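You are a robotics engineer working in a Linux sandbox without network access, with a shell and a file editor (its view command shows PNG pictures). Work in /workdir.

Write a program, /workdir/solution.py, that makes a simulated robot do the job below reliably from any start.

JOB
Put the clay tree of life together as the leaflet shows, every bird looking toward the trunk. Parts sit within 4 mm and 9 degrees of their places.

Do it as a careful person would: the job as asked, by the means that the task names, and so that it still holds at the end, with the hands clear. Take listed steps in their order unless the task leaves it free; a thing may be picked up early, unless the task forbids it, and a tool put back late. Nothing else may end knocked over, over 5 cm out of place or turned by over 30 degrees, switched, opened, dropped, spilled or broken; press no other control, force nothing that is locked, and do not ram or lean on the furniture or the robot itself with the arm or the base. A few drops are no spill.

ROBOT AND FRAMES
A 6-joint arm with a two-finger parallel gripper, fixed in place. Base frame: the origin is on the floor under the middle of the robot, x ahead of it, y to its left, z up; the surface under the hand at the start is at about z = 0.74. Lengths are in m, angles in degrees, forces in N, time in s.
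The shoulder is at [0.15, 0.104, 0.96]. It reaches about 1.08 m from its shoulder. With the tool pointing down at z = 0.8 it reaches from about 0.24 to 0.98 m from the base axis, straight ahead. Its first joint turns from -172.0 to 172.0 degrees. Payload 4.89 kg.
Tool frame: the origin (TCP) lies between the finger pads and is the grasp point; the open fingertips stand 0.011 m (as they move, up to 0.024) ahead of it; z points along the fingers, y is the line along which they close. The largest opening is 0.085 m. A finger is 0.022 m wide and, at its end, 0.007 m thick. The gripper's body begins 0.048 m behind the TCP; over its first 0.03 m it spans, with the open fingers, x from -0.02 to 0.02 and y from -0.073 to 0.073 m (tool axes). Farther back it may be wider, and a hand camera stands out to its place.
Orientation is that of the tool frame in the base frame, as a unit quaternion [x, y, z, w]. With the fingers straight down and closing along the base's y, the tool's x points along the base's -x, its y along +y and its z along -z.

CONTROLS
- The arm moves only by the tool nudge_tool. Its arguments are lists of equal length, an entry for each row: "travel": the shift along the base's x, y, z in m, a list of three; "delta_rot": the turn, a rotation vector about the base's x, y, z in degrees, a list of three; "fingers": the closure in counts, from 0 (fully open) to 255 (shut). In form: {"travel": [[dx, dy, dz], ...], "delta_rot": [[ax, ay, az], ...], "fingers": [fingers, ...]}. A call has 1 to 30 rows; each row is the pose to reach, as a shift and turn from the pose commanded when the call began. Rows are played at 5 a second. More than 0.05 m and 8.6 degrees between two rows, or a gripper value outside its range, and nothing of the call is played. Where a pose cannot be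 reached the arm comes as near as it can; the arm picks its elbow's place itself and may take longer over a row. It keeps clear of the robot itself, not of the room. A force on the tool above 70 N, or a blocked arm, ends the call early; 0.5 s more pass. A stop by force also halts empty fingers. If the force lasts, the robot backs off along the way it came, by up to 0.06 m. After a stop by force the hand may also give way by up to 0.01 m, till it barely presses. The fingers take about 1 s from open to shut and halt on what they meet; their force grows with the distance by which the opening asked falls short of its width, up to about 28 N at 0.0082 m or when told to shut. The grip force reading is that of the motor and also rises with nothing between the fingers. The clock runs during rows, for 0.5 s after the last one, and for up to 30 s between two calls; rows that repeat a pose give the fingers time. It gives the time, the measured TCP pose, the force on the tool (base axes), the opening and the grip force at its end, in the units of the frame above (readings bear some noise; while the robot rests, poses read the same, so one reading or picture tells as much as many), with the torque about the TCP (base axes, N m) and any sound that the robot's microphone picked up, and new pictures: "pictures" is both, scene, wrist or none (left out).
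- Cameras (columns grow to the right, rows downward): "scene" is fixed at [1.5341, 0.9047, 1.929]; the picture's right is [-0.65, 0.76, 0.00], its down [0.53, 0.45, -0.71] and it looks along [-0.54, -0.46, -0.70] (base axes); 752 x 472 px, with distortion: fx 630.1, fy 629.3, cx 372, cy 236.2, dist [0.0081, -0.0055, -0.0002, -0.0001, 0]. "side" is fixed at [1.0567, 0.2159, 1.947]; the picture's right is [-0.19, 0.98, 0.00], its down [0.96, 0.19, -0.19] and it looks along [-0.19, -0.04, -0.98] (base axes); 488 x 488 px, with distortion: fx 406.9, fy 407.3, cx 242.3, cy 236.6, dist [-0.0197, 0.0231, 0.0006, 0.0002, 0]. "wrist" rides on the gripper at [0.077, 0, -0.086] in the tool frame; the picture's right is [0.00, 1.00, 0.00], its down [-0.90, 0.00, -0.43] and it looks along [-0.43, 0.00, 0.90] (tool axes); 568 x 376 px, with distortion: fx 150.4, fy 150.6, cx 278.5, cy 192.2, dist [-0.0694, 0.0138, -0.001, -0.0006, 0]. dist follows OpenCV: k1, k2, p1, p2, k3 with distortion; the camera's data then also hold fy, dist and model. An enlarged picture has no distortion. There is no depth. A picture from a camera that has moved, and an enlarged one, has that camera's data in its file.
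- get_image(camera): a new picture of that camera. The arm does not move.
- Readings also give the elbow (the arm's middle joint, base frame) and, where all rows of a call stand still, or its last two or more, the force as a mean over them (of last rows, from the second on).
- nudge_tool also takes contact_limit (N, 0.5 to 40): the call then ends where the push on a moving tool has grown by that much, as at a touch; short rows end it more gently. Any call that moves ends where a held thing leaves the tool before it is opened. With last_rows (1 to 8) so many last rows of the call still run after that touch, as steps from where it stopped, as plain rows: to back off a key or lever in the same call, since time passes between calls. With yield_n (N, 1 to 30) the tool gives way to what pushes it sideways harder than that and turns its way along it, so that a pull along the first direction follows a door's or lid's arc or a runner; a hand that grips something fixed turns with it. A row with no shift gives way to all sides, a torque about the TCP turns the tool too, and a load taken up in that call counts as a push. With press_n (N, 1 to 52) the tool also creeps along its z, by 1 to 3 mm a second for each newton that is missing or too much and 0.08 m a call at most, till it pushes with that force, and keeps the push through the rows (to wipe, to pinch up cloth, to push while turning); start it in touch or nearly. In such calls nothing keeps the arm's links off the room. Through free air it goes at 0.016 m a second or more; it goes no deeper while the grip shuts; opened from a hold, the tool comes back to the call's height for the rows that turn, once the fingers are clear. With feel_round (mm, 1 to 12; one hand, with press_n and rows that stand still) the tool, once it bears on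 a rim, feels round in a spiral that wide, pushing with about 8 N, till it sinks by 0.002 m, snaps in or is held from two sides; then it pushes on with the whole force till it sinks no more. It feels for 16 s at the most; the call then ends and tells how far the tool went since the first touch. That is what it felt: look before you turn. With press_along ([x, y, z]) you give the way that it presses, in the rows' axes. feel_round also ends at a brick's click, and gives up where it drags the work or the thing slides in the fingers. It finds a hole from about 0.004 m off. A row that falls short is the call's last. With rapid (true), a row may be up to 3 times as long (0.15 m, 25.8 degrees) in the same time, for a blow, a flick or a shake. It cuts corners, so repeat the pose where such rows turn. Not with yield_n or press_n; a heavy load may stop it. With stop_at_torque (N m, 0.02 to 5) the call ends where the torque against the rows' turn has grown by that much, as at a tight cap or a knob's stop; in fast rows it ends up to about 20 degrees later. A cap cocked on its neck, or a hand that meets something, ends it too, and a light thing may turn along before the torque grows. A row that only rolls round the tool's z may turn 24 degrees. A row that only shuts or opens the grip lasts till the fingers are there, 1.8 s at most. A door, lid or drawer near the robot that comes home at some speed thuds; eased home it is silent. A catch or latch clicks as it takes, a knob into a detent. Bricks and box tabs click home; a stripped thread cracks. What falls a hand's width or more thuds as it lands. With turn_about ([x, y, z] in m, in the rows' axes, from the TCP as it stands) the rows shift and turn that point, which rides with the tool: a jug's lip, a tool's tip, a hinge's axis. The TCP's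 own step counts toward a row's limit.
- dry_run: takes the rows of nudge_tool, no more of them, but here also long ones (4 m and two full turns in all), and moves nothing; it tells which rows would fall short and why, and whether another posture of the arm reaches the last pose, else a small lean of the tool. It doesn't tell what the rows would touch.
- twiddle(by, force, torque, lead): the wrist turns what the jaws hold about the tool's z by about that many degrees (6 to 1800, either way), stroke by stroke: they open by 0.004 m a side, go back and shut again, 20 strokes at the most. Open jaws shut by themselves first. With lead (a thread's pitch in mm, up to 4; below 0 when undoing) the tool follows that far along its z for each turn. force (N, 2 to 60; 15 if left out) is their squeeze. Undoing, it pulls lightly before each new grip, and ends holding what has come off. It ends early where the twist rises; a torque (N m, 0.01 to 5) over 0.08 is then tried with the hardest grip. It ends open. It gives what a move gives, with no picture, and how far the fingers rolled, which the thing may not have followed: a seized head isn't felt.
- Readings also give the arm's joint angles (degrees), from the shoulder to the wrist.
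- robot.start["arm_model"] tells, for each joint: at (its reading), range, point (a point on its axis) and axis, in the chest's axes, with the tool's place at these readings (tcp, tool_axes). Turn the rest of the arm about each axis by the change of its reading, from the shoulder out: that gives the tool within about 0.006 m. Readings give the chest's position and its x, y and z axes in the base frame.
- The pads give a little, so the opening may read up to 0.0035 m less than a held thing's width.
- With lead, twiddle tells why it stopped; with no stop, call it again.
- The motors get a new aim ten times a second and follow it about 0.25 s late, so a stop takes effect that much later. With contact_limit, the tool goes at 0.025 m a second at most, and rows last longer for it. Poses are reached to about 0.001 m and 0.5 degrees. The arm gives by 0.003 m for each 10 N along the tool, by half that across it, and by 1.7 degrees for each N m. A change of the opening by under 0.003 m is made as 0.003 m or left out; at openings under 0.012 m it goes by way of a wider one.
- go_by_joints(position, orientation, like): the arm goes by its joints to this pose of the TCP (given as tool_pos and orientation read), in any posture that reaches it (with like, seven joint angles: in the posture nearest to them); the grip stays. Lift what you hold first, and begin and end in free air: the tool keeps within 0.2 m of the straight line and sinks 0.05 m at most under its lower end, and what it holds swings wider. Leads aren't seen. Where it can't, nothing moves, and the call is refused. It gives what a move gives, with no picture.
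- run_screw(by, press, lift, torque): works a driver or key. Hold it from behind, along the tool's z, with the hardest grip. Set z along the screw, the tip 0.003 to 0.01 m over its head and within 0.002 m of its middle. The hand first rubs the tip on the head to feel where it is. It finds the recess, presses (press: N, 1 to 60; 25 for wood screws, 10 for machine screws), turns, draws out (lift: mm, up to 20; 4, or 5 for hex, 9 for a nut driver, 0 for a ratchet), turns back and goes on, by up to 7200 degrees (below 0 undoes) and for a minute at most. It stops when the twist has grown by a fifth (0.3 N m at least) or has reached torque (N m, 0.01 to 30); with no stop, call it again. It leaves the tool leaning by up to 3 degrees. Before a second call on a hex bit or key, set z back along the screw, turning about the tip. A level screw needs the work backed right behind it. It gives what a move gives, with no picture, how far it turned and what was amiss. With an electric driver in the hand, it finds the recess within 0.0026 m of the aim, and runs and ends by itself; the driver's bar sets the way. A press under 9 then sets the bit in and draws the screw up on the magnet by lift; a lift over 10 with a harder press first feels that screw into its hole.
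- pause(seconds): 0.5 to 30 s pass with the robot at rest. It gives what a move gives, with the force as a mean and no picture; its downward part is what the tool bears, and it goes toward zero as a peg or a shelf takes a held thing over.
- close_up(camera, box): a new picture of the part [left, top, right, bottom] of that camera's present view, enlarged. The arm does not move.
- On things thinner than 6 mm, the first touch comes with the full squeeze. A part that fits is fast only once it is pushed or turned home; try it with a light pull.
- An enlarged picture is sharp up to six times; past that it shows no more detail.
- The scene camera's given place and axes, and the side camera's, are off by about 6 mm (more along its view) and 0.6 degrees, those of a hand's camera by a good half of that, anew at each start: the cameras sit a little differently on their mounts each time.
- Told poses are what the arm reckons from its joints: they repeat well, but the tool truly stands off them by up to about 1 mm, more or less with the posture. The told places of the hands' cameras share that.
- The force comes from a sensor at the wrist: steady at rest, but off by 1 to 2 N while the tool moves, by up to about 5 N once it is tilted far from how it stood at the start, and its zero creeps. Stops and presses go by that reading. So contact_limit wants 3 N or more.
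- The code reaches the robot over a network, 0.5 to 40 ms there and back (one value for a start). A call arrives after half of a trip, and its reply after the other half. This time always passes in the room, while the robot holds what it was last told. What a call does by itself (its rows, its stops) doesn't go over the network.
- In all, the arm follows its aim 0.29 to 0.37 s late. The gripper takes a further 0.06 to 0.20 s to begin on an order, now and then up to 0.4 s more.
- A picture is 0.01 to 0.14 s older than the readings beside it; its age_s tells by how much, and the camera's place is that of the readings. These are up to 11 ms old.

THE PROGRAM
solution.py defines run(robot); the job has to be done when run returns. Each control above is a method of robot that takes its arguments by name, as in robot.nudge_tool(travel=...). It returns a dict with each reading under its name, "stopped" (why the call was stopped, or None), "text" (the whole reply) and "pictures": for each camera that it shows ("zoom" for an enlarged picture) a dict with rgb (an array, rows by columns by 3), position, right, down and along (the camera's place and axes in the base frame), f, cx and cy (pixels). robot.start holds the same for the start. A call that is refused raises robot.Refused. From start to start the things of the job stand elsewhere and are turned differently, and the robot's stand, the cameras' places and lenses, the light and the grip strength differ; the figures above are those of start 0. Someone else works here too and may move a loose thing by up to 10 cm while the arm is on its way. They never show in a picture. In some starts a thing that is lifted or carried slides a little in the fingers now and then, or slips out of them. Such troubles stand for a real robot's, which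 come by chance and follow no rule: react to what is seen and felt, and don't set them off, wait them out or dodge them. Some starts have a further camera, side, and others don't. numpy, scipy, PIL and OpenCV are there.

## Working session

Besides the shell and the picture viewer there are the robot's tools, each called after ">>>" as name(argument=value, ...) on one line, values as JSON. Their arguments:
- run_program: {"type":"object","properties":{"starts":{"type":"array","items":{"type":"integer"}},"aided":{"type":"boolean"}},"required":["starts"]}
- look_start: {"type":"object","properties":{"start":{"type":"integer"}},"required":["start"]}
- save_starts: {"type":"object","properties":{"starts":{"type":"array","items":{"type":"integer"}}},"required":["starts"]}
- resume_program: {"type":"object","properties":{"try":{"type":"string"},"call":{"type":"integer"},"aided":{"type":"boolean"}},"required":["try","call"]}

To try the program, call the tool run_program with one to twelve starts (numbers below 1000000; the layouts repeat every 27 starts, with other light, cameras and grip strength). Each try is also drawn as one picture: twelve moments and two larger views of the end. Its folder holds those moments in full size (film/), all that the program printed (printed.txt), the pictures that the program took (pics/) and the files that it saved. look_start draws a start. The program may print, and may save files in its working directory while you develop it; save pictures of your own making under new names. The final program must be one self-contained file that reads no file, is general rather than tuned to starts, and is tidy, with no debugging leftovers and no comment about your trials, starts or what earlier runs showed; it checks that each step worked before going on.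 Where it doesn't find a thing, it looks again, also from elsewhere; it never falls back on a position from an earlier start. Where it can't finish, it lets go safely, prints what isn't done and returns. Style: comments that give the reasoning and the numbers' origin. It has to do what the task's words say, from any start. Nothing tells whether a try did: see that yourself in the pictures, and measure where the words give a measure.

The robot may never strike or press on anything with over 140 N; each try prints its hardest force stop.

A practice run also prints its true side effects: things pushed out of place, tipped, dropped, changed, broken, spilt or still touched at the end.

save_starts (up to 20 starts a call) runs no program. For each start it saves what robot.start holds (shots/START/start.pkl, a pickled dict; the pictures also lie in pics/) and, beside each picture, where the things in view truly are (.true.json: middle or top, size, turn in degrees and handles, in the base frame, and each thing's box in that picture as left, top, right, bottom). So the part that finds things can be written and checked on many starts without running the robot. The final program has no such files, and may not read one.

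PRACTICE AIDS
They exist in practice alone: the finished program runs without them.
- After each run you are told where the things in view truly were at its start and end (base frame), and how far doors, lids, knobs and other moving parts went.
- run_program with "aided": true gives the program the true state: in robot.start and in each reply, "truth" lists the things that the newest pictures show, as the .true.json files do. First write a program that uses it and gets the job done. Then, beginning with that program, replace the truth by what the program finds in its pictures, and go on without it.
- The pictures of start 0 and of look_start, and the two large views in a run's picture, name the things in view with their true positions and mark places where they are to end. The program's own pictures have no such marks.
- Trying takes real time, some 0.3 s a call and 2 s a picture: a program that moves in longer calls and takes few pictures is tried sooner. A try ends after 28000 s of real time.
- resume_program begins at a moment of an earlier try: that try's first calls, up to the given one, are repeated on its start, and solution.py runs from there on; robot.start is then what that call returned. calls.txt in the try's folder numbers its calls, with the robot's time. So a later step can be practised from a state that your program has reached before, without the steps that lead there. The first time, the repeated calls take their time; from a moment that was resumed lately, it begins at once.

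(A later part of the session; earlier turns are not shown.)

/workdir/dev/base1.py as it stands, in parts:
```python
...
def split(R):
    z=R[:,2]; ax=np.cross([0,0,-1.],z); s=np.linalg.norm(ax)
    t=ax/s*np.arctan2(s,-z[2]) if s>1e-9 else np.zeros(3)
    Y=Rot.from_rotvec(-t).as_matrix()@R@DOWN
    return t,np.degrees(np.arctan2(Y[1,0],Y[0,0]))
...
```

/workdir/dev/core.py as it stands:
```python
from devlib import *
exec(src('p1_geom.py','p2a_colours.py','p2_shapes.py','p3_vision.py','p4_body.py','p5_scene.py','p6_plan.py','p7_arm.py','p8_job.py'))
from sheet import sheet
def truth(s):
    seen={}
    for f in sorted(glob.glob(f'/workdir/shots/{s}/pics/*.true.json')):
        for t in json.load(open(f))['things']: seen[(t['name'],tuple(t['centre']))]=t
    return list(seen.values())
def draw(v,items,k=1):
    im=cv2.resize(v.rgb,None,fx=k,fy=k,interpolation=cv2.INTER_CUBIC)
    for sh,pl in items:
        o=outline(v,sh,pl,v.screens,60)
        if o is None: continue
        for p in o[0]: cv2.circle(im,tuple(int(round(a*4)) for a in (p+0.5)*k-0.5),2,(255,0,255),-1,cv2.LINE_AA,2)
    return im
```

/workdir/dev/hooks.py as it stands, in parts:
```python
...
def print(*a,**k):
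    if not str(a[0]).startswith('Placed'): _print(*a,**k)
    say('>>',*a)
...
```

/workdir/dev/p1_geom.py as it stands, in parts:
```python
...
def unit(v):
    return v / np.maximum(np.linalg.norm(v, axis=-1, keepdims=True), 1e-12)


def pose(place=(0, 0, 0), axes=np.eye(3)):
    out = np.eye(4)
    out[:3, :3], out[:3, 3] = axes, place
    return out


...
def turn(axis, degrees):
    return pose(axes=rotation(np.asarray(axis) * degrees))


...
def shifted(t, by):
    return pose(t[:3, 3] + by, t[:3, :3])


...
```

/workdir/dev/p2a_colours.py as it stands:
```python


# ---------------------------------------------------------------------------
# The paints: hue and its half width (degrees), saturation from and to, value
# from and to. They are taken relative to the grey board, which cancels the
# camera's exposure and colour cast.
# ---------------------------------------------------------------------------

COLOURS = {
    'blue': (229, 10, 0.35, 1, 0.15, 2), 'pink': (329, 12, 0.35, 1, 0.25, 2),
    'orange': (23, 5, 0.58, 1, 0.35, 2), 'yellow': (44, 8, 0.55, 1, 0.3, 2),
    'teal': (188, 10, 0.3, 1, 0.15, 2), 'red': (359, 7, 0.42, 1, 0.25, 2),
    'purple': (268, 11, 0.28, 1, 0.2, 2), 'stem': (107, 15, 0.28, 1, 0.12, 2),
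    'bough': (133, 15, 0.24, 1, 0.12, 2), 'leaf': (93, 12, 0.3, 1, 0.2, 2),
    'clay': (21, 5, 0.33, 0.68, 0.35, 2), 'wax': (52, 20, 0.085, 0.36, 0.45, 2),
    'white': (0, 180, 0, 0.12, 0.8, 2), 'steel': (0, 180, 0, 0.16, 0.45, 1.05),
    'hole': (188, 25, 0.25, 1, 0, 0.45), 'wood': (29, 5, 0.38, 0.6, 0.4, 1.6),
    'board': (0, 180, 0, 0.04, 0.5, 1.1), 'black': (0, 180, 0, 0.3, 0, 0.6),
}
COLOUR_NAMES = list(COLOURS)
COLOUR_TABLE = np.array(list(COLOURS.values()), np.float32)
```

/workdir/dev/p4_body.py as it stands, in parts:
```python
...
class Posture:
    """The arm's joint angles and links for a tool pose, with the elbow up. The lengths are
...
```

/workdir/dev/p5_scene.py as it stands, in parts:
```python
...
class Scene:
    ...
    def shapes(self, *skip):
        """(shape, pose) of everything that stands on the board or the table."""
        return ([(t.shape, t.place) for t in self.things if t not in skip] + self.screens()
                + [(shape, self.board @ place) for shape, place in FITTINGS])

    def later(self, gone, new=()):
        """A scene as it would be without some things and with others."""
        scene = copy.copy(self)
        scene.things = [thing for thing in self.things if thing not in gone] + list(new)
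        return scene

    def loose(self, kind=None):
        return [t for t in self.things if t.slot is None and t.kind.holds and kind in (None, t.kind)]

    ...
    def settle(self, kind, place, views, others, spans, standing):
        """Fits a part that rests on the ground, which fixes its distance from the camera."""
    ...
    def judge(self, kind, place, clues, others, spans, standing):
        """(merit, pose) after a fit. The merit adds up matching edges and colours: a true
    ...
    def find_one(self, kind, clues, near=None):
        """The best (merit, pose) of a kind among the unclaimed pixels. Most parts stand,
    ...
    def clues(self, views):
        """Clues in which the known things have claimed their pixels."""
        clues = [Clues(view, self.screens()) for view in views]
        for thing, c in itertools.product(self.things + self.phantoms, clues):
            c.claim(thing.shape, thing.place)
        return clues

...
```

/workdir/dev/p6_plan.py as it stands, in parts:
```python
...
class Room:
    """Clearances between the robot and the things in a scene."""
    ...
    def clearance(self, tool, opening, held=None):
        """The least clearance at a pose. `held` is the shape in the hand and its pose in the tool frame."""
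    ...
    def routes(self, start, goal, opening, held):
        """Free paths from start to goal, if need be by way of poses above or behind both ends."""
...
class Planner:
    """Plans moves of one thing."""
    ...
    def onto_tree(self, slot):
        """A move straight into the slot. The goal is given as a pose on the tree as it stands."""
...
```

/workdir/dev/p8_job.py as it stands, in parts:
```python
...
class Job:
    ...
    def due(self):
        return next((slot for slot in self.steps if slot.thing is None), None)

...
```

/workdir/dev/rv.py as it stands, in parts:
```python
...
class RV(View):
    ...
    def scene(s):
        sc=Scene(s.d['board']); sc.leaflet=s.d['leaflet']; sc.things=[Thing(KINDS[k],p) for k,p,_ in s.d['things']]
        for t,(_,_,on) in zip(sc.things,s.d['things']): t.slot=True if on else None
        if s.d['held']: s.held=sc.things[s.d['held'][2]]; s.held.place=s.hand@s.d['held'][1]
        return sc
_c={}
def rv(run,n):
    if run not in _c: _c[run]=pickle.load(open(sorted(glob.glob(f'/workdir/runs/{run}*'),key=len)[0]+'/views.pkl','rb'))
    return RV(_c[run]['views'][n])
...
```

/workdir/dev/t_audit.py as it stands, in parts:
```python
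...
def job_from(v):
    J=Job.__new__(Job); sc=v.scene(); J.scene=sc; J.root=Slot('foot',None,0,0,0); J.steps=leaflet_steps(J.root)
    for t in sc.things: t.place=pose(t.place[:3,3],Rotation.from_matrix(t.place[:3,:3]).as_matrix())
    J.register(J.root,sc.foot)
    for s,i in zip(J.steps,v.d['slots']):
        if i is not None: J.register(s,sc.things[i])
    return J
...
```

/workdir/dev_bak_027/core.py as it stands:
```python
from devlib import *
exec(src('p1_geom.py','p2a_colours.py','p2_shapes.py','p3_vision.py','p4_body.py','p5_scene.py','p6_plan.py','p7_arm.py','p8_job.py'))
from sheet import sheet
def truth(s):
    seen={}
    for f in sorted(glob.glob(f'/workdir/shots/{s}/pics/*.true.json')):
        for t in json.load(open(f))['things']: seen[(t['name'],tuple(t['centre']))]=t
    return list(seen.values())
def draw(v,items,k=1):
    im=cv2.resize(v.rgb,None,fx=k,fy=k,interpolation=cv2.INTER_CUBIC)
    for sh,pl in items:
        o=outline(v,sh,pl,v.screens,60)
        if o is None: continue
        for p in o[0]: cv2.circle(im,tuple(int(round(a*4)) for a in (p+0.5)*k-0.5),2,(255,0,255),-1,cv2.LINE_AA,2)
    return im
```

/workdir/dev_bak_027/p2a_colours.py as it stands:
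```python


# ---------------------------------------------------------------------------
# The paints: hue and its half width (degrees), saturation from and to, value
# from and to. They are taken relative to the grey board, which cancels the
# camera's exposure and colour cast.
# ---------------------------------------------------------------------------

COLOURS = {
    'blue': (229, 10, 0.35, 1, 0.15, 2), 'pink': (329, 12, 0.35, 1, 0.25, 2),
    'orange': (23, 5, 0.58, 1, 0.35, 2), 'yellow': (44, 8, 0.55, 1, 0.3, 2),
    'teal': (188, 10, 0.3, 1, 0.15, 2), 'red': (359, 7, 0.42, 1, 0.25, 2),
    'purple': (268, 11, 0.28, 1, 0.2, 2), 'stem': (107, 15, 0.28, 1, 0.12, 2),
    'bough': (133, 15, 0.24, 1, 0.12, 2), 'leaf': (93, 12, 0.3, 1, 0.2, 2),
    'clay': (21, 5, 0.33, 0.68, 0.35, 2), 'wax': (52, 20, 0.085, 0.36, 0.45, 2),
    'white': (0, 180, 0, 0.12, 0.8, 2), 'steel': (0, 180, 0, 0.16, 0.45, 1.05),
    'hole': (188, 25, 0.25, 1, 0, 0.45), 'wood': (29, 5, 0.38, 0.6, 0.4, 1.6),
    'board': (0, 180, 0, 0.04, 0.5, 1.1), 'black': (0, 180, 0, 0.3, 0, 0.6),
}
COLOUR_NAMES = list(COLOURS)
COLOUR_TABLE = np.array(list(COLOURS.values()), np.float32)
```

View /tmp/m.png

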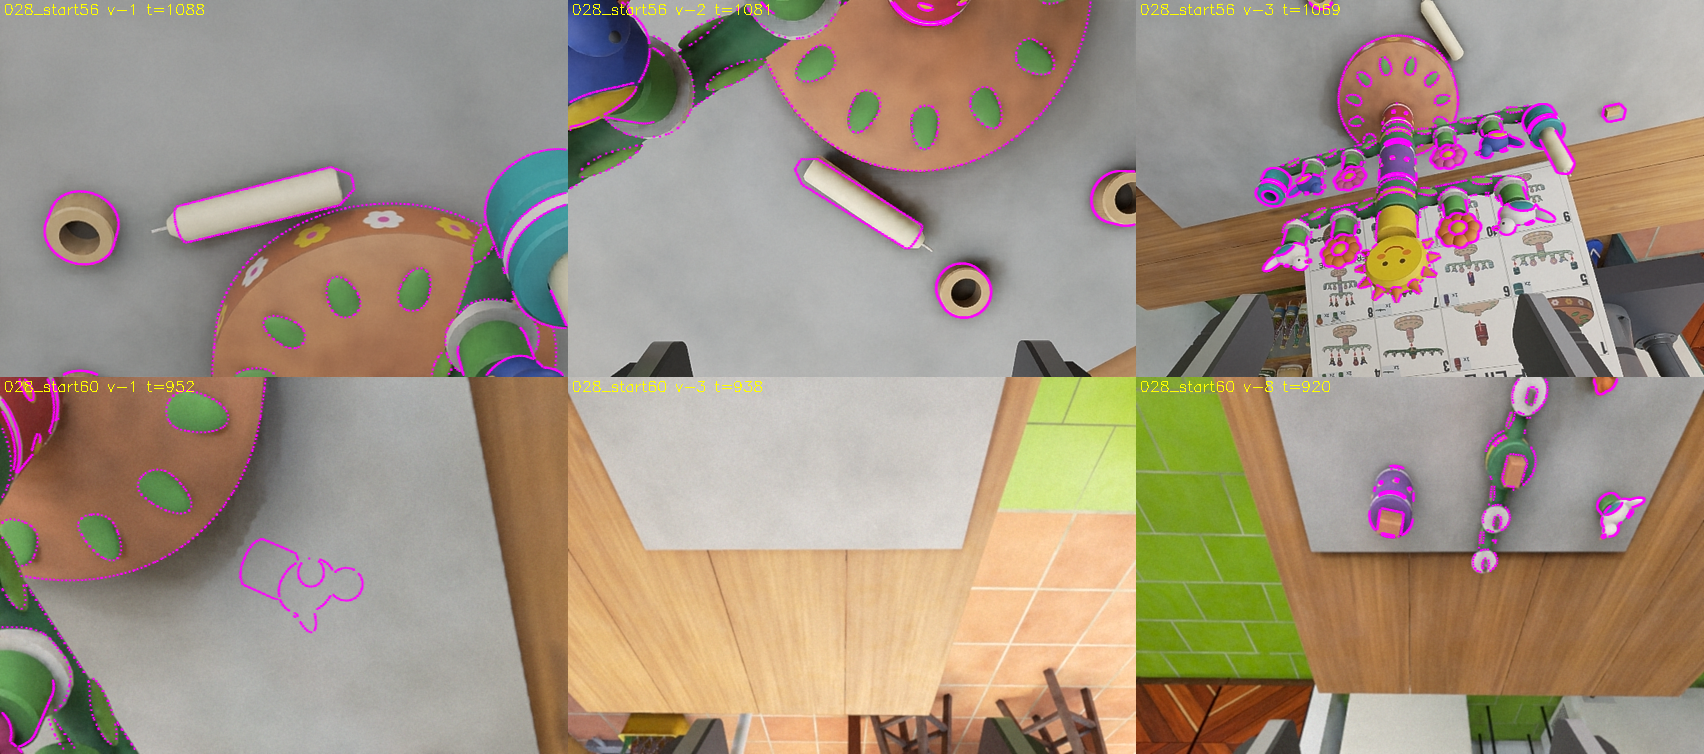

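```bash
cd /workdir/dev; export OMP_NUM_THREADS=1 OPENBLAS_NUM_THREADS=1; grep -h -A3 "inspect.*candle" ../runs/02[78]_*/log.txt | cut -c1-150; cat > t_x.py <<'E'
from rv import *
from rv import _c
import re
for f in sorted(glob.glob('/workdir/runs/02[78]_*/log.txt')):
    run=f.split('/')[-2]
    for m in re.finditer(r'inspect v(\d+) candle',open(f).read()):
        n=int(m.group(1)); vs=[rv(run,n-1),rv(run,n)]; sc=vs[1].scene()
        t=max((t for t in sc.things if t.kind.name=='candle' and not t.slot),key=lambda t:t.tilt); o=sc.later([t]); cl=o.clues(vs)
        m0,p=o.find_one(t.kind,cl,t.centre)
        flip=pose(t.shape.centre)@turn(X,180)@pose(-t.shape.centre)
        r=[]
        for q in (p,p@flip,p@flip@pose((0,0,0.003)),p@flip@pose((0,0,-0.003))):
            f_=o.settle(t.kind,q,vs,o.shapes(),(4,3,2),False); r.append(f'{o.judge(t.kind,q,cl,o.shapes(),(4,3,2),False)[0]:.2f}({f_.agreement:.2f})')
        print(run,n,f'{m0:.2f}',r)
    _c.clear()
E
python t_x.py
```

```text
[1088] inspect v128 candle (0.6,0.6,-0.8)(3.4,-3.0,11.7) tilt 90 
[1088] >> Stopped because the candle cannot be taken. Not placed: candle.
[1121] cpu 222.633717761
028_start56 128 1.23 ['1.24(0.81)', '1.41(0.97)', '1.42(0.98)', '1.22(0.80)']
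```

```bash
cd /workdir/dev; export OMP_NUM_THREADS=1 OPENBLAS_NUM_THREADS=1; cat > t_y.py <<'E'
from t_audit import *
import time
sh=np.array([0.06,0,0.96])
for run,n in (('028_start57',113),('026_start30',85)):
    v=rv(run,n); J=job_from(v); sc=J.scene; t=sc.loose()[0]; slot=J.due()
    m=Planner(sc,sh,t).onto_tree(slot); print(run,m.cost,m.grasp.azimuth,m.grasp.pitch,m.way)
    start=v.hand; goal=shifted(t.place@m.grasp.tool,m.way); R=Room(sc,sh); op=max(v.d['width'],m.grasp.opening)
    print('ends',R.clearance(start,op),R.clearance(goal,op),Posture(start,sh).angles.round(),Posture(goal,sh).angles.round())
    for tool in (start,goal):
        back=unit(Z+unit(sh-tool[:3,3]))
        for way in (0.05*Z,0.13*Z,-0.08*tool[:3,2],0.1*back):
            print('  ',np.round(way,2),[round(R.clearance(shifted(tool,way*k/5),op)*1000,1) for k in range(0,6)],Posture(shifted(tool,way),sh).valid)
    t0=time.time(); ps=list(itertools.islice(R.routes(start,goal,op,None),12)); print(len(ps),time.time()-t0)
E
python t_y.py; grep -n "dry_run" ../runs/028_start57/calls.txt | tail -40 | cut -c1-160 | head -45
```

```text
028_start57 1.493287233046847 60 30 [0.   0.   0.09]
ends 0.017463634725838107 0.007801900646298895 [  5.  44.  48. -10.   2.  12.] [ 16.  57.  38. -23. -20. -40.]
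   [0.   0.   0.05] [np.float64(17.5), np.float64(16.1), np.float64(15.7), np.float64(20.2), 22.0, 22.0] True
   [0.   0.   0.13] [np.float64(17.5), np.float64(17.8), 22.0, 22.0, 22.0, 22.0] False
   [ 0.01 -0.    0.08] [np.float64(17.5), np.float64(17.7), 22.0, 22.0, 22.0, 22.0] True
   [-0.07 -0.02  0.07] [np.float64(17.5), np.float64(3.6), np.float64(7.6), np.float64(20.3), 22.0, 22.0] True
   [0.   0.   0.05] [np.float64(7.8), np.float64(12.1), np.float64(14.4), np.float64(14.4), np.float64(14.4), np.float64(16.1)] True
   [0.   0.   0.13] [np.float64(7.8), np.float64(14.4), np.float64(16.9), np.float64(20.9), np.float64(18.2), 22.0] False
   [0.02 0.03 0.07] [np.float64(7.8), np.float64(17.9), 22.0, 22.0, np.float64(3.6), np.float64(-3.6)] False
   [-0.06 -0.02  0.07] [np.float64(7.8), np.float64(12.1), np.float64(9.1), np.float64(0.0), np.float64(0.0), np.float64(0.0)] True
0 2.641108274459839
026_start30 1.4734499702145238 75 30 [0.   0.   0.09]
ends 0.016381178018224193 0.007070375161899533 [   5.   42.   52.   -8.    2. -166.] [ 15.  62.  29. -26. -15. -28.]
   [0.   0.   0.05] [np.float64(16.4), np.float64(15.2), np.float64(14.4), np.float64(18.0), 22.0, 22.0] True
   [0.   0.   0.13] [np.float64(16.4), np.float64(15.9), 22.0, 22.0, 22.0, 22.0] True
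   [ 0.01 -0.    0.08] [np.float64(16.4), np.float64(16.4), np.float64(22.0), 22.0, 22.0, 22.0] True
   [-0.07 -0.02  0.07] [np.float64(16.4), np.float64(4.3), np.float64(6.0), np.float64(18.0), 22.0, 22.0] True
   [0.   0.   0.05] [np.float64(7.1), np.float64(12.8), np.float64(14.0), np.float64(13.9), np.float64(13.9), np.float64(15.6)] True
   [0.   0.   0.13] [np.float64(7.1), np.float64(14.0), np.float64(16.6), np.float64(8.5), np.float64(1.4), np.float64(4.5)] False
   [0.03 0.03 0.07] [np.float64(7.1), np.float64(17.9), np.float64(1.0), np.float64(-7.3), np.float64(-5.8), np.float64(-4.3)] False
   [-0.06 -0.02  0.07] [np.float64(7.1), np.float64(8.4), np.float64(7.2), np.float64(0.0), np.float64(0.0), np.float64(0.0)] True
0 3.105336904525757
362:362 695.6 s dry_run
371:371 711.6 s dry_run
381:381 731.2 s dry_run
394:394 756.7 s dry_run
404:404 777.8 s dry_run
413:413 793.9 s dry_run
423:423 816.0 s dry_run
435:435 837.2 s dry_run
445:445 859.2 s dry_run
455:455 876.2 s dry_run
465:465 898.2 s dry_run
474:474 924.4 s dry_run
484:484 945.1 s dry_run
496:496 976.9 s dry_run
499:499 980.4 s dry_run
502:502 983.2 s dry_run
505:505 986.0 s dry_run
508:508 988.9 s dry_run
511:511 993.5 s dry_run
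515:515 1008.3 s dry_run
525:525 1031.0 s dry_run
528:528 1035.1 s dry_run
531:531 1038.5 s dry_run
534:534 1042.1 s dry_run
537:537 1045.7 s dry_run
540:540 1050.7 s dry_run
544:544 1061.6 s dry_run
553:553 1080.9 s dry_run
562:562 1096.8 s dry_run
567:567 1103.3 s dry_run
570:570 1106.4 s dry_run
573:573 1109.2 s dry_run
576:576 1112.0 s dry_run
579:579 1114.9 s dry_run
582:582 1119.3 s dry_run
586:586 1130.8 s dry_run
596:596 1151.1 s dry_run
606:606 1167.4 s dry_run
609:609 1171.9 s dry_run
613:613 1182.5 s dry_run
```

```bash
cd /workdir/dev; ls; wc -l p*.py; cat make.py; ls /workdir
```

```text
a1.py
a2.py
a3.py
a4.py
a5.py
a6.py
bak
base0.py
base1.py
boards.pkl
colours0.py
core.py
devlib.py
ed.py
ex1.py
ex2.py
ex3.py
ex4.py
ex5.py
foot1.pkl
hooks.py
hooks_ex.py
hooks_inj.py
hooks_meas.py
ik_test.py
m1.py
m2.py
m3.py
m4.py
m5.py
m6.py
m7.py
make.py
measure.py
mkscenes.py
p1_geom.py
p2_shapes.py
p2a_colours.py
p3_vision.py
p4_body.py
p5_scene.py
p6_plan.py
p7_arm.py
p8_job.py
probe_links.py
probe_links2.py
rv.py
sa.pkl
sb.pkl
scenes.pkl
shapes1.pkl
shapes2.pkl
sheet.py
t_audit.py
t_board.py
t_col.py
t_col2.py
t_detect.py
t_end.py
t_false.py
t_foot.py
t_plan.py
t_scenes.py
t_stuck.py
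t_why.py
t_x.py
t_y.py
   206 p1_geom.py
   184 p2_shapes.py
    21 p2a_colours.py
   275 p3_vision.py
    88 p4_body.py
   358 p5_scene.py
   394 p6_plan.py
   121 p7_arm.py
   624 p8_job.py
    26 probe_links.py
    38 probe_links2.py
  2335 total
import sys
from devlib import src
parts=['p1_geom.py','p2a_colours.py','p2_shapes.py','p3_vision.py','p4_body.py','p5_scene.py','p6_plan.py','p7_arm.py','p8_job.py']
import os
if os.path.exists('p0_head.py'): parts.insert(0,'p0_head.py')
text=''.join(open(p).read() for p in parts+sys.argv[1:])
compile(text,'solution.py','exec'); open('/workdir/solution.py','w').write(text); print(text.count('\n'),'lines')
dev
dev_bak_014
dev_bak_025
dev_bak_027
mont.py
pics
runs
shots
show_true.py
solution.py
start0
```

```bash
cd /workdir/dev; cat p8_job.py
```

```text
# ---------------------------------------------------------------------------
# The job
# ---------------------------------------------------------------------------

class GiveUp(Exception):
    """Nothing more can be tried."""


def cube(point, half):
    return point + CORNERS * half


def about(point, axis, degrees):
    """A turn about an axis through a point."""
    return pose(point) @ turn(axis, degrees) @ pose(-point)


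class Job:
    TABLE = 0.74  # as told; the foot later gives the board's true level
    # Where (mm; toward the trunk, and across) to aim at a joint, try by try. A bough that is
    # pressed tips outward, which mends an aim too far out but not one too far in.
    AIMS = [(-0.2, 0), (-0.2, 0), (-1, 0), (0.6, 0), (-0.2, 0.9), (-0.2, -0.9), (-1.8, 0), (1.4, 0)]

    def __init__(self, robot):
        self.robot, self.arm = robot, Arm(robot)
        self.scene = Scene(pose((2, 0, self.TABLE + BOARD_THICKNESS)))
        self.root = Slot('foot', None, 0, 0, 0)
        self.steps = leaflet_steps(self.root)
        self.move, self.grip = None, None  # the move under way, and its thing's pose in the tool frame
        self.stocktaking = {slot for slot in self.steps if 'trunk' in slot.kind.name}  # due before these slots
        self.strangers = 0  # how often something unknown was seen beside the part for this slot

    # ----- Getting about -----

    @property
    def load(self):
        return self.scene.held and (self.scene.held.shape, self.grip)

    def room(self):
        return Room(self.scene, self.arm.shoulder)

    def planner(self, thing, scene=None):
        return Planner(scene or self.scene, self.arm.shoulder, thing)

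    def travel(self, goal, opening=None):
        """Goes to a pose through free air. False if there is no way."""
        arm = self.arm
        routes = self.room().routes(arm.aim, goal, max(arm.width, opening or 0), self.load)
        path = next(filter(arm.can_follow, itertools.islice(routes, 12)), None)
        if path:
            if opening:
                arm.prepare_fingers(opening)
            arm.follow(path, 0.03 if self.load else 0.045)
        return bool(path)

    def go(self, goal, opening=None):
        if not self.travel(goal, opening):
            raise Mishap('there is no free way for the hand')

    def look_from(self, point, distance, azimuth, zenith, points):
        """A list with one view of the points, taken from about that direction; empty if there is no such place."""
        arm = self.arm
        opening = arm.width if self.load else WIDTHS[-1] * MM
        places = self.room().viewpoints(point, distance, azimuth, zenith, arm.mount[:3, 3], opening)
        for tool in itertools.islice(places, 6):
            if self.travel(tool, None if self.load else opening):
                return [arm.look(points, self.load)]
        return []

    # ----- Finding things -----

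    def overview(self, round_):
        """Views of the whole board and the table round it; each round looks from other sides."""
        board = self.scene.board
        plans = ([(x, 0, 90, 15) for x in (-0.36, -0.12, 0.12, 0.36)],
                 [(x, 0, 90 - 70 * np.sign(x), 25) for x in (-0.48, -0.27, -0.09, 0.09, 0.27, 0.48)],
                 [(x, -0.05, 90 + 90 * np.sign(x), 38) for x in (-0.5, -0.3, -0.05, 0.05, 0.3, 0.5)])
        plan = plans[round_][::1 if apply(inverse(board), self.arm.tool[:3, 3])[0] < 0 else -1]
        views = [view for x, y, azimuth, zenith in plan for view in
                 self.look_from(apply(board, (x, y, 0)), 0.43, heading(board[:3, 0]) + azimuth, zenith,
                                apply(board, (x, y, 0) + CORNERS * (0.19, 0.23, 0)))]
        if not views:
            raise Mishap('there is no free way for the hand')
        return views

    def locate_board(self):
        """From a fixed camera or, failing that, with the hand's camera from high above."""
        level, arm, views = self.scene.level, self.arm, []
        merit, board = highest(find_board([View(picture)], level, arm.shoulder)
                               for name, picture in self.robot.start['pictures'].items() if name != 'wrist')
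        for pan in (0, 40, -40):
            if merit < 0.9 and self.travel(shifted(turn(Z, pan) @ pose((0.55, 0, 0.25), DOWN), arm.shoulder)):
                views.append(View(self.robot.get_image(camera='wrist')['pictures']['wrist']))
                merit, board = highest([(merit, board), find_board(views, level, arm.shoulder)])
        if merit < 0.5:
            raise GiveUp('the board was not found')
        return board

    def fit_board(self, views):
        scene = self.scene
        info = trust((30, 30, 0.01), (0.01, 0.01, 3))
        scene.board = fit(BOARD, scene.board, views, scene.screens(), (25, 12, 6, 3), info=info).place
        scene.leaflet = find_leaflet(views, scene.board).place

    def views_round_foot(self):
        foot, ahead = self.scene.foot, heading(self.scene.board[:3, 1])
        sides = ((-140, 28), (-70, 8), (0, 25), (70, 8), (140, 25))
        sides = sides[::1 if Posture(self.arm.tool, self.arm.shoulder).angles[5] > 0 else -1]
        return [view for turned, zenith in sides for view in
                self.look_from(foot.centre, 0.24, ahead + turned, zenith, cube(foot.centre, (0.065, 0.065, 0.03)))]

    def calibrate_on_foot(self, overview):
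        """Measures the foot and the camera's mount together. False unless all close views agree.
        Only the overview, where the foot is off the middle, tells its spin from the camera's roll."""
        arm, foot, views = self.arm, self.scene.foot, self.views_round_foot()
        place, correction = calibrate(foot.shape, foot.place, views, arm.correction)
        agreements = [fit(foot.shape, place, [view], (), (1,), info=trust(0.01, 0.01)).agreement for view in views]
        if len(views) < 3 or min(agreements) < 0.6:
            return False
        place, arm.correction = calibrate(foot.shape, place, views + overview, correction)
        foot.place = tenon_direction(upright(place), views)
        foot.slot, self.root.thing = self.root, foot
        return True

    def first_survey(self):
        """Finds the board, the leaflet and the foot, sets the camera right on the foot, and finds the parts."""
        arm, scene = self.arm, self.scene
        arm.follow([shifted(arm.aim, Z * max(self.TABLE + 0.38 - arm.aim[2, 3], 0))])  # above the leaflet
        scene.board = self.locate_board()
        for round_ in (0, 0, 1, 2):
            views = self.overview(round_)
            arm.grey[:] = board_grey(views, scene.board)
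            self.fit_board(views)
            scene.things = []
            # The camera is not yet set right, so the foot's edges match only in part.
            merit, place = scene.find_one(self.root.kind, scene.clues(views))
            if merit > 0.2:
                scene.things = [Thing(self.root.kind, place)]
                if self.calibrate_on_foot(views):
                    break
        else:
            raise GiveUp('the foot was not found')
        scene.board[2, 3] = scene.foot.place[2, 3]
        self.fit_board(views)
        self.survey(views)

    def survey(self, views):
        """Finds the loose parts in an overview, and looks from other sides for any that are missing."""
        scene = self.scene
        scene.things = [t for t in scene.things if t.slot or not scene.has_vanished(t, views)]
        scene.search(views, scene.missing())
        for round_ in (1, 2):
            if scene.missing():
                scene.search(self.overview(round_), scene.missing())
        if scene.missing():  # what was taken for a chance match gets another hearing next time
            scene.phantoms = []

    def inspect(self, thing):
        """Settles what a doubtful thing is and how it lies, from two sides."""
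        scene, half = self.scene, thing.shape.radius + 25 * MM
        toward = heading(self.arm.shoulder - thing.centre)
        distance = max(0.22, 2.2 * thing.shape.radius)
        views = [view for turned in (-50, 50) for view in
                 self.look_from(thing.centre, distance, toward + turned, 32, cube(thing.centre, (half, half, 0.02)))]
        scene.things.remove(thing)
        merit, place = scene.find_one(thing.kind, scene.clues(views), thing.centre)
        if merit < scene.least_merit:
            scene.phantoms.append(thing)
            raise Mishap(f'what looked like the {thing.kind.name} is not')
        thing.place, thing.views, thing.doubtful = place, views, False
        scene.things.append(thing)

    def look_at(self, thing):
        half = min(thing.shape.radius, 0.1) + 12 * MM
        return self.arm.look(cube(thing.centre, (half, half, thing.shape.centre[2])))

    def confirm(self, thing):
        """Measures a loose thing from where the hand waits over it."""
        scene, kind, view = self.scene, thing.kind, self.look_at(thing)
        others, standing = scene.later([thing]), thing.stands
        clues = others.clues([view])
        spins = np.arange(0, kind.symmetry or 1, 180 if 'bough' in kind.name else 45) if standing else [0]
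        merit, place = highest(others.judge(kind, thing.place @ turn(Z, spin), clues, others.shapes(),
                                            (5, 3, 2, 1), standing) for spin in spins)
        if merit < scene.least_merit:
            scene.things.remove(thing)
            raise Mishap(f'the {kind.name} is no longer where it was')
        if not standing:
            place = scene.settle(kind, place, [view] + thing.views, others.shapes(), (2, 1), False).place
        thing.place = place
        self.mind_strangers(view, thing.centre)

    def mind_strangers(self, view, point):
        """Asks for a new survey, though not time and again, if something unknown is near a point."""
        if self.strangers < 1 and self.scene.has_stranger(view, point):
            self.strangers += 1
            raise Mishap('something has come into the way')

    # ----- Taking and setting down -----

    def take(self, move):
        """Picks the thing up. False if it turned out to stand so that the move needs a new plan."""
        arm, scene, thing, grasp = self.arm, self.scene, move.thing, move.grasp
        planned = thing.place
        self.go(shifted(planned @ grasp.tool, move.way), grasp.opening)
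        self.confirm(thing)
        distance, turned = apart(planned, thing.place)
        if distance > 5 * MM or turned > 15 or self.planner(thing).access(grasp)[1] is None:
            return False
        above = shifted(thing.place @ grasp.tool, move.way)
        arm.follow([above], 0.01)
        try:
            grip = self.close_on(move)
        except Mishap:
            arm.move_fingers(grasp.opening)
            arm.follow([above], 0.015)
            raise
        finally:
            scene.things.remove(thing)
        scene.held, self.move, self.grip, thing.views = thing, move, grip, []
        if grasp.manner != TUG:
            arm.follow([shifted(arm.aim, move.way)], 0.012)
        return True

    def close_on(self, move):
        """Brings the fingers round the thing and shuts them; returns its pose in the tool frame.
        A last look just before the fingers get there shows whether it has been moved meanwhile."""
        arm, thing, grasp = self.arm, move.thing, move.grasp
        tool = thing.place @ grasp.tool
        for goal in (shifted(tool, unit(move.way) * min(grasp.overlap + 10 * MM, 0.08)), tool):
            if arm.feel(goal, 4 * MM, 4) and apart(arm.tool, goal)[0] > 2 * MM:
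                raise Mishap(f'the hand met something on its way to the {thing.kind.name}')
            if goal is not tool:
                found = fit(thing.shape, thing.place, [self.look_at(thing)], self.scene.shapes(thing), (2, 1),
                            info=trust(1, 1))
                if found.count > 60 and found.agreement < 0.35:
                    raise Mishap(f'the {thing.kind.name} is no longer where it was')
        grip = inverse(arm.tool) @ thing.place
        arm.move_fingers(0)
        if not grasp.holds_at(arm.width):
            raise Mishap(f'the fingers missed the {thing.kind.name}')
        return grip

    def look_at_load(self, points):
        """Measures how the thing sits in the fingers, in a view that takes in these points too;
        returns the view and the share of matching edges. One view hardly tells a shift toward the
        camera from a slide down the fingers, so the height is let go only where the rest won't fit."""
        arm, shape = self.arm, self.scene.held.shape
        near = shape.points[abs(shape.points[:, 0]) < 0.055][::7]
        view = arm.look(np.vstack([apply(arm.tool @ self.grip, 1.15 * (near - shape.centre) + shape.centre), points]))
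        expected = view.hand @ self.grip
        frame = turn(Z, heading(view.hand[:3, 1]) - 90)  # upright, with y along the closing
        firm, slid, free = (fit(shape, expected, [view], (), spans, info=trust(shift, tilt, frame))
                            for spans, shift, tilt in (((2, 1), (1, 1, 0.03), (0.7, 0.7, 3)),
                                                       ((8, 5, 3, 2, 1), (0.1, 1, 5), (0.7, 0.7, 3)),
                                                       ((8, 5, 3, 2, 1), (3, 2, 4), (3, 10, 12))))
        strayed = abs((firm.place - expected)[:3, 3] @ frame[:3, 0]) > 0.9 * MM
        merits = [firm.agreement - 0.06 * strayed, slid.agreement - 0.04, free.agreement - 0.08]
        found = (firm, slid, free)[np.argmax(merits)]
        if found.agreement > 0.35:
            self.grip = inverse(view.hand) @ found.place
        view.screens.append((shape, view.hand @ self.grip))
        return view, found.agreement

    def let_go(self, rise):
        arm, scene, thing = self.arm, self.scene, self.scene.held
        thing.place = arm.tool @ self.grip
        arm.move_fingers(self.move.grasp.opening)
        scene.things.append(thing)
        scene.held = None
        arm.follow([shifted(arm.aim, Z * rise)], 0.012)

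    def set_down(self, move):
        """Puts the thing in the fingers on the board."""
        arm, scene, thing = self.arm, self.scene, self.scene.held
        self.go(shifted(move.goal @ inverse(self.grip), Z * LIFT))
        spot = apply(move.goal, thing.shape.centre)
        self.mind_strangers(self.look_at_load(cube(spot, (0.03, 0.03, 0)))[0], spot)
        tool = move.goal @ inverse(self.grip)
        if self.room().at(tool, arm.width) < 0:  # it has slid so that the hand can't stand it straight
            tool = shifted(move.goal @ move.grasp.tool, Z * 5 * MM)
        arm.follow([shifted(tool, Z * LIFT)], 0.01)
        if not arm.feel(shifted(tool, Z * 4 * MM), 4 * MM, 4):
            arm.feel(shifted(tool, -Z * 6 * MM), 0.6 * MM, 3)
        early = (40 if isinstance(move.grasp, Snatch) else 8) * MM  # a snatched part may hang askew
        if arm.tool[2, 3] > tool[2, 3] + early or not move.grasp.holds_at(arm.width):
            arm.follow([shifted(tool, Z * LIFT)], 0.015)
< truncated lines 290-332 >
...ad sides."""
        foot = self.scene.foot.place
        top = max(slot.thing.centre[2] for slot in [self.root] + self.steps if slot.thing) - foot[2, 3] + 0.04
        box = apply(foot, cube(Z * top / 2, (0.16, 0.04, top / 2)))
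        return [view for side in (90, -90) for view in
                self.look_from(apply(foot, Z * top * 0.6), 0.3, heading(foot[:3, 0]) + side, 42, box)]

    def follow_tree(self, views):
        """Finds the foot anew after it has been moved, and its spin by the parts on it."""
        scene, foot = self.scene, self.scene.foot
        tree = [slot.thing for slot in [self.root] + self.steps if slot.thing]
        others = scene.later(tree)
        merit, place = others.find_one(foot.kind, others.clues(views))
        if merit < 0.4:
            raise Mishap('the foot was not found again')
        self.relocate(self.root, place)
        views = self.views_of_tree() if tree[1:] else self.views_round_foot()
        self.refit(self.root, views)

        def match(place):
            change = place @ inverse(foot.place)
            return sum(fit(t.shape, change @ t.place, views, (), (3, 2), info=trust(1, 1)).agreement for t in tree[1:])

        spun = [foot.place @ turn(Z, spin) for spin in range(0, 360, 30)]
        self.relocate(self.root, max(spun, key=match) if tree[1:] else tenon_direction(foot.place, views))

    def audit(self):
        """Checks the tree from two sides. Slots whose parts are gone are emptied, and a part that
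        left the fingers may have dropped into its slot. Returns the slots whose parts sit badly."""
        scene, views, due = self.scene, self.views_of_tree(), self.due()
        if due and due.parent.thing and due.kind in scene.missing():
            self.register(due, Thing(due.kind, due.seat()))
            scene.things.append(due.thing)
        filled, askew = [slot for slot in self.steps if slot.thing], []
        for slot in filled:
            thing = slot.thing
            self.refit(slot, views)
            if any(other.parent is slot for other in filled):
                continue  # the parts that it carries vouch for it
            found = fit(thing.shape, thing.place, views, scene.shapes(thing), (4, 2, 1), info=trust(1, 1))
            if found.agreement > 0.5 and slot.admits(found.place):
                continue
            if slot is due or scene.has_vanished(thing, views):
                scene.things.remove(thing)
                slot.thing = None
            elif found.count > 100:
                askew.append(slot)
        return askew

    # ----- Building -----

    def due(self):
        return next((slot for slot in self.steps if slot.thing is None), None)

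    def register(self, slot, thing):
        slot.thing, thing.slot = thing, slot

    def mount(self, move, slot):
        """Puts the thing in the fingers into its slot."""
        arm, thing, grasp = self.arm, self.scene.held, move.grasp
        way_round = turn(Z, heading((inverse(slot.seat()) @ move.goal)[:3, 0]))
        height = hover_height(thing.kind, grasp)
        for aim in self.AIMS:
            tool = slot.seat() @ way_round @ inverse(self.grip)
            # A pitched hand waits back along its fingers, or the part would hide its seat.
            if not (grasp.pitch > 0 and self.travel(shifted(tool, tool[:3, 2] * height / tool[2, 2]))):
                self.go(shifted(tool, Z * height))
            view, agreement = self.look_at_load(cube(slot.seat()[:3, 3], (0.022, 0.022, 0.012)))
            if agreement < 0.35:
                raise Mishap(f'the {thing.kind.name} is not in the fingers as it should be')
            if self.refit(slot.parent, [view]) < 0.35:
                raise Mishap(f'the {slot.parent.kind.name} is no longer where it was')
            tool = slot.seat() @ way_round @ inverse(self.grip)
            inward = unit((self.scene.foot.place - slot.seat())[:3, 3] * (1, 1, 0)) if slot.lever else X
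            tool = shifted(tool, (aim[0] * inward + aim[1] * np.cross(Z, inward)) * MM)
            if self.room().along(tool, grasp.opening, Z * height) < 0.5 * MM:
                raise Mishap(f'the {thing.kind.name} has slid too far in the fingers')
            arm.follow([shifted(tool, Z * height)], 0.015)
            if self.insert(tool, slot):
                break
            arm.follow([shifted(tool, Z * height)], 0.012)
        else:
            raise Mishap(f'the {thing.kind.name} would not go in')
        self.straighten(slot, self.grip)
        self.register(slot, thing)
        if not thing.kind.symmetry:  # a round part takes its seat's axes, to pass them on
            self.grip = self.grip @ inverse(way_round)
        self.let_go(height)
        if self.refit(slot, [self.look_at(thing)]) < 0.35 or not slot.admits(thing.place):
            raise Mishap(f'the {thing.kind.name} does not sit right')

    def insert(self, tool, slot):
        """Lowers the part onto its joint; True if it went all the way. The push lets the bevels
        guide it, and stays at a third of what tips the foot (12 N at the long bough's end)."""
        arm = self.arm
        arm.home_in(shifted(tool, Z * (slot.depth + 2 * MM)))
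        arm.feel(shifted(tool, -Z * MM), 0.8 * MM, np.interp(slot.lever, (0.05, 0.135), (8, 4)))
        gap = arm.tool[2, 3] - tool[2, 3]
        if gap > 4 * MM or not self.move.grasp.holds_at(arm.width):
            return False
        if slot.parent is self.root:  # the bare foot is a loose thing too, and may have been moved just now
            foot = self.scene.foot
            view = arm.look(cube(foot.centre, (0.065, 0.065, 0.03)), self.load)
            return fit(foot.shape, foot.place, [view], (), (2, 1), info=trust(1, 1)).agreement > 0.35
        return slot.lever < 0.06 or self.is_on(slot, gap)

    def is_on(self, slot, gap):
        """Far out, a part that misses its joint just tips the tree in the play of its joints,
        and the hand feels nothing. So a view has to tell whether the part below has given way."""
        scene, below, seat = self.scene, slot.parent.thing, slot.seat()[:3, 3]
        view = self.arm.look(cube(seat + Z * 0.015, (0.06, 0.06, 0.02)), self.load)
        pivot = scene.foot.place[:3, 3] + Z * 0.6 * (seat[2] - scene.level)
        fits = []
        for drop in (-gap, slot.depth - gap):
            tipped = about(pivot, unit(np.cross(Z, seat - pivot)), np.degrees(drop / slot.lever))
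            others = [(t.shape, tipped @ t.place) for t in scene.things if t.slot and t is not below]
            fits.append(fit(below.shape, tipped @ below.place, [view], others, (2, 1),
                            info=trust((1, 1, 0.03), (0.03, 0.03, 2))))
        return fits[0].count < 25 or fits[0].agreement > fits[1].agreement + 0.15

    def swung_by(self, place):
        """How far (m, degrees) a pose far out on a bough is off the line of the foot's tenon."""
        x, y, _ = apply(inverse(self.scene.foot.place), place[:3, 3])
        return abs(y), np.degrees(np.arctan(y / x))

    def straighten(self, slot, grip):
        """Swings a bough that has turned in the play of its joints back in line with the foot,
        by a part far out on it that the hand holds. One degree is 2.4 mm at the cups."""
        if slot.lever > 0.06:
            distance, twist = self.swung_by(self.arm.tool @ grip)
            back = about(self.scene.foot.place[:3, 3], Z, -twist)
            if distance > 1.6 * MM and not self.arm.feel(back @ self.arm.aim, 0.8 * MM, 3):
                self.relocate(slot.bough, back @ slot.bough.thing.place)

    def true_up(self):
        """Takes hold of a part again to straighten its bough, the lower one first. False if all are straight."""
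        arm = self.arm
        carriers = [slot.parent for slot in self.steps if slot.thing]
        outer = [slot for slot in self.steps if slot.thing and slot.lever > 0.06 and slot not in carriers]
        for slot in sorted(outer, key=lambda slot: -slot.lever):
            thing = slot.thing
            if self.swung_by(slot.seat())[0] < 2.4 * MM or thing.shifts > 5:
                continue
            thing.shifts += 3
            move = self.planner(thing).best([g for g in grasps(thing.kind) if g.for_tree], lambda _: [(0, thing.place)])
            if move:
                self.go(shifted(thing.place @ move.grasp.tool, move.way), move.grasp.opening)
                if self.refit(slot, [self.look_at(thing)]) < 0.35:
                    raise Mishap(f'the {thing.kind.name} is no longer where it was')
                try:
                    self.straighten(slot, self.close_on(move))
                finally:
                    arm.move_fingers(move.grasp.opening)
                    arm.follow([shifted(arm.aim, move.way)], 0.012)
                return True
        return False

    def shift(self, things, plans=(Planner.onto_board, Planner.turned_over_board, Planner.drawn_nearer)):
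        """Moves one of these things to a better place, by the first plan that suits; False if none does."""
        for plan in plans:
            moves = [plan(self.planner(thing)) for thing in things if thing.shifts < 4]
            if any(moves):
                move = min(filter(None, moves), key=lambda move: move.cost + move.thing.shifts)
                if self.take(move):
                    move.thing.shifts += 1
                    (self.slide if move.grasp.manner == TUG else self.set_down)(move)
                return True
        return False

    def make_room(self):
        """Moves away a loose part that the tree would keep the arm from by the time of its turn;
        False if there is none."""
        scene = self.scene
        for thing in scene.loose():
            last = max(i for i, slot in enumerate(self.steps) if slot.kind is thing.kind)
            tree = [Thing(slot.kind, slot.seat()) for slot in self.steps[:last + 1] if slot.thing is None]
            rest = [other for other in scene.loose() if other is not thing]
            if thing.shifts < 2:
                cost = self.planner(thing, scene.later(rest, tree)).grasp_cost(6)
                if cost > 1.5 and cost > self.planner(thing, scene.later(rest)).grasp_cost(5) + 0.8 and self.shift([thing]):
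                    return True
        return False

    def advance(self, slot):
        """Does the next thing that brings a part into this slot."""
        scene = self.scene
        for thing in scene.loose():
            if thing.doubtful:
                return self.inspect(thing)
        if slot in self.stocktaking:
            if self.make_room():
                return
            if slot.kind.name == 'tall trunk':
                self.audit()  # the last chance to mend the lower tier
            if not self.true_up():
                self.stocktaking.remove(slot)
            return
        things = scene.loose(slot.kind)
        if not things:
            raise Mishap(f'the {slot.kind.name} was not found')
        moves = [self.planner(thing).onto_tree(slot) for thing in things]
        if any(moves):
            move = min(filter(None, moves), key=lambda move: move.cost)
            if self.take(move):
                self.mount(move, slot)
                self.strangers = 0
                print(f'Placed the {slot.kind.name}.')
        elif not (self.shift(things) or any(self.shift([other]) for other in scene.neighbours(things))
                  or self.shift(things, [Planner.snatched_away])):
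            raise GiveUp(f'the {slot.kind.name} cannot be taken')

    def empty_hand(self):
        """Sets down what the fingers still hold."""
        arm, scene = self.arm, self.scene
        if scene.held:
            scene.held.place = arm.tool @ self.grip
            move = self.planner(scene.held).out_of_hand(self.move)
            if move is None:
                raise GiveUp(f'there is no room to set the {scene.held.kind.name} down')
            self.set_down(move)

    def recover(self):
        """Takes stock after a mishap: the fingers, the foot, the tree and the table."""
        arm, scene = self.arm, self.scene
        if arm.has_leant:
            arm.follow([shifted(arm.aim, Z * 0.03)], 0.012)
            scene.caution, arm.has_leant = scene.caution + 5 * MM, False
        if scene.held:
            arm.move_fingers(0)
            if not self.move.grasp.holds_at(arm.width):
                scene.held = None
        views = self.overview(0)
        foot = fit(scene.foot.shape, scene.foot.place, views, scene.shapes(scene.foot),
                   info=trust((1, 1, 0.03), (0.03, 0.03, 2)))
        distance, turned = apart(foot.place, scene.foot.place)
        if foot.agreement < 0.55 or distance > 1.5 * MM or turned > 1.5:
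            self.follow_tree(views)
        if self.steps[0].thing or self.steps[0].kind in scene.missing():
            self.audit()
        self.survey(views)
        self.stocktaking.add(self.due())
        self.empty_hand()

    def build(self):
        mishaps = dict.fromkeys(self.steps + [None], 0)
        troubled = False
        for _ in range(120):
            slot = self.due()
            self.scene.least_merit = 0.7 - 0.04 * mishaps[slot]  # the light may be poor for this part
            try:
                if self.root.thing is None:
                    self.first_survey()
                elif troubled:
                    self.recover()
                elif slot:
                    self.advance(slot)
                else:
                    askew = self.audit()
                    if not self.due() and not self.true_up():
                        return askew
                troubled = False
            except Mishap as mishap:
                mishaps[slot] += 1
                if mishaps[slot] > 6:
                    raise GiveUp(mishap)
                print(f'Looking again: {mishap}.')
                troubled = True
        raise GiveUp('it took too many tries')

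    def withdraw(self):
        """Leaves the hand empty, and high above everything."""
        arm, scene = self.arm, self.scene
        for _ in range(2):
            with contextlib.suppress(GiveUp, Mishap):
                self.empty_hand()
        if scene.held:  # it is lowered until it bears on something, so that it does not fall
            arm.feel(shifted(arm.aim, Z * (scene.level - arm.aim[2, 3])), 2 * MM, 3)
            self.let_go(LIFT)
        self.travel(shifted(arm.aim, Z * max(scene.level + 0.4 - arm.aim[2, 3], 0)))


def run(robot):
    job = Job(robot)
    try:
        askew = ', '.join(slot.kind.name for slot in job.build())
        print(f'All parts are on, but these may not sit right: {askew}.' if askew else 'The tree is complete.')
    except (GiveUp, Mishap) as reason:
        left = ', '.join(slot.kind.name for slot in job.steps if slot.thing is None)
        print(f'Stopped because {reason}. Not placed: {left}.')
    try:
        job.withdraw()
    except (GiveUp, Mishap) as reason:
        print(f'The hand could not withdraw: {reason}.')
```

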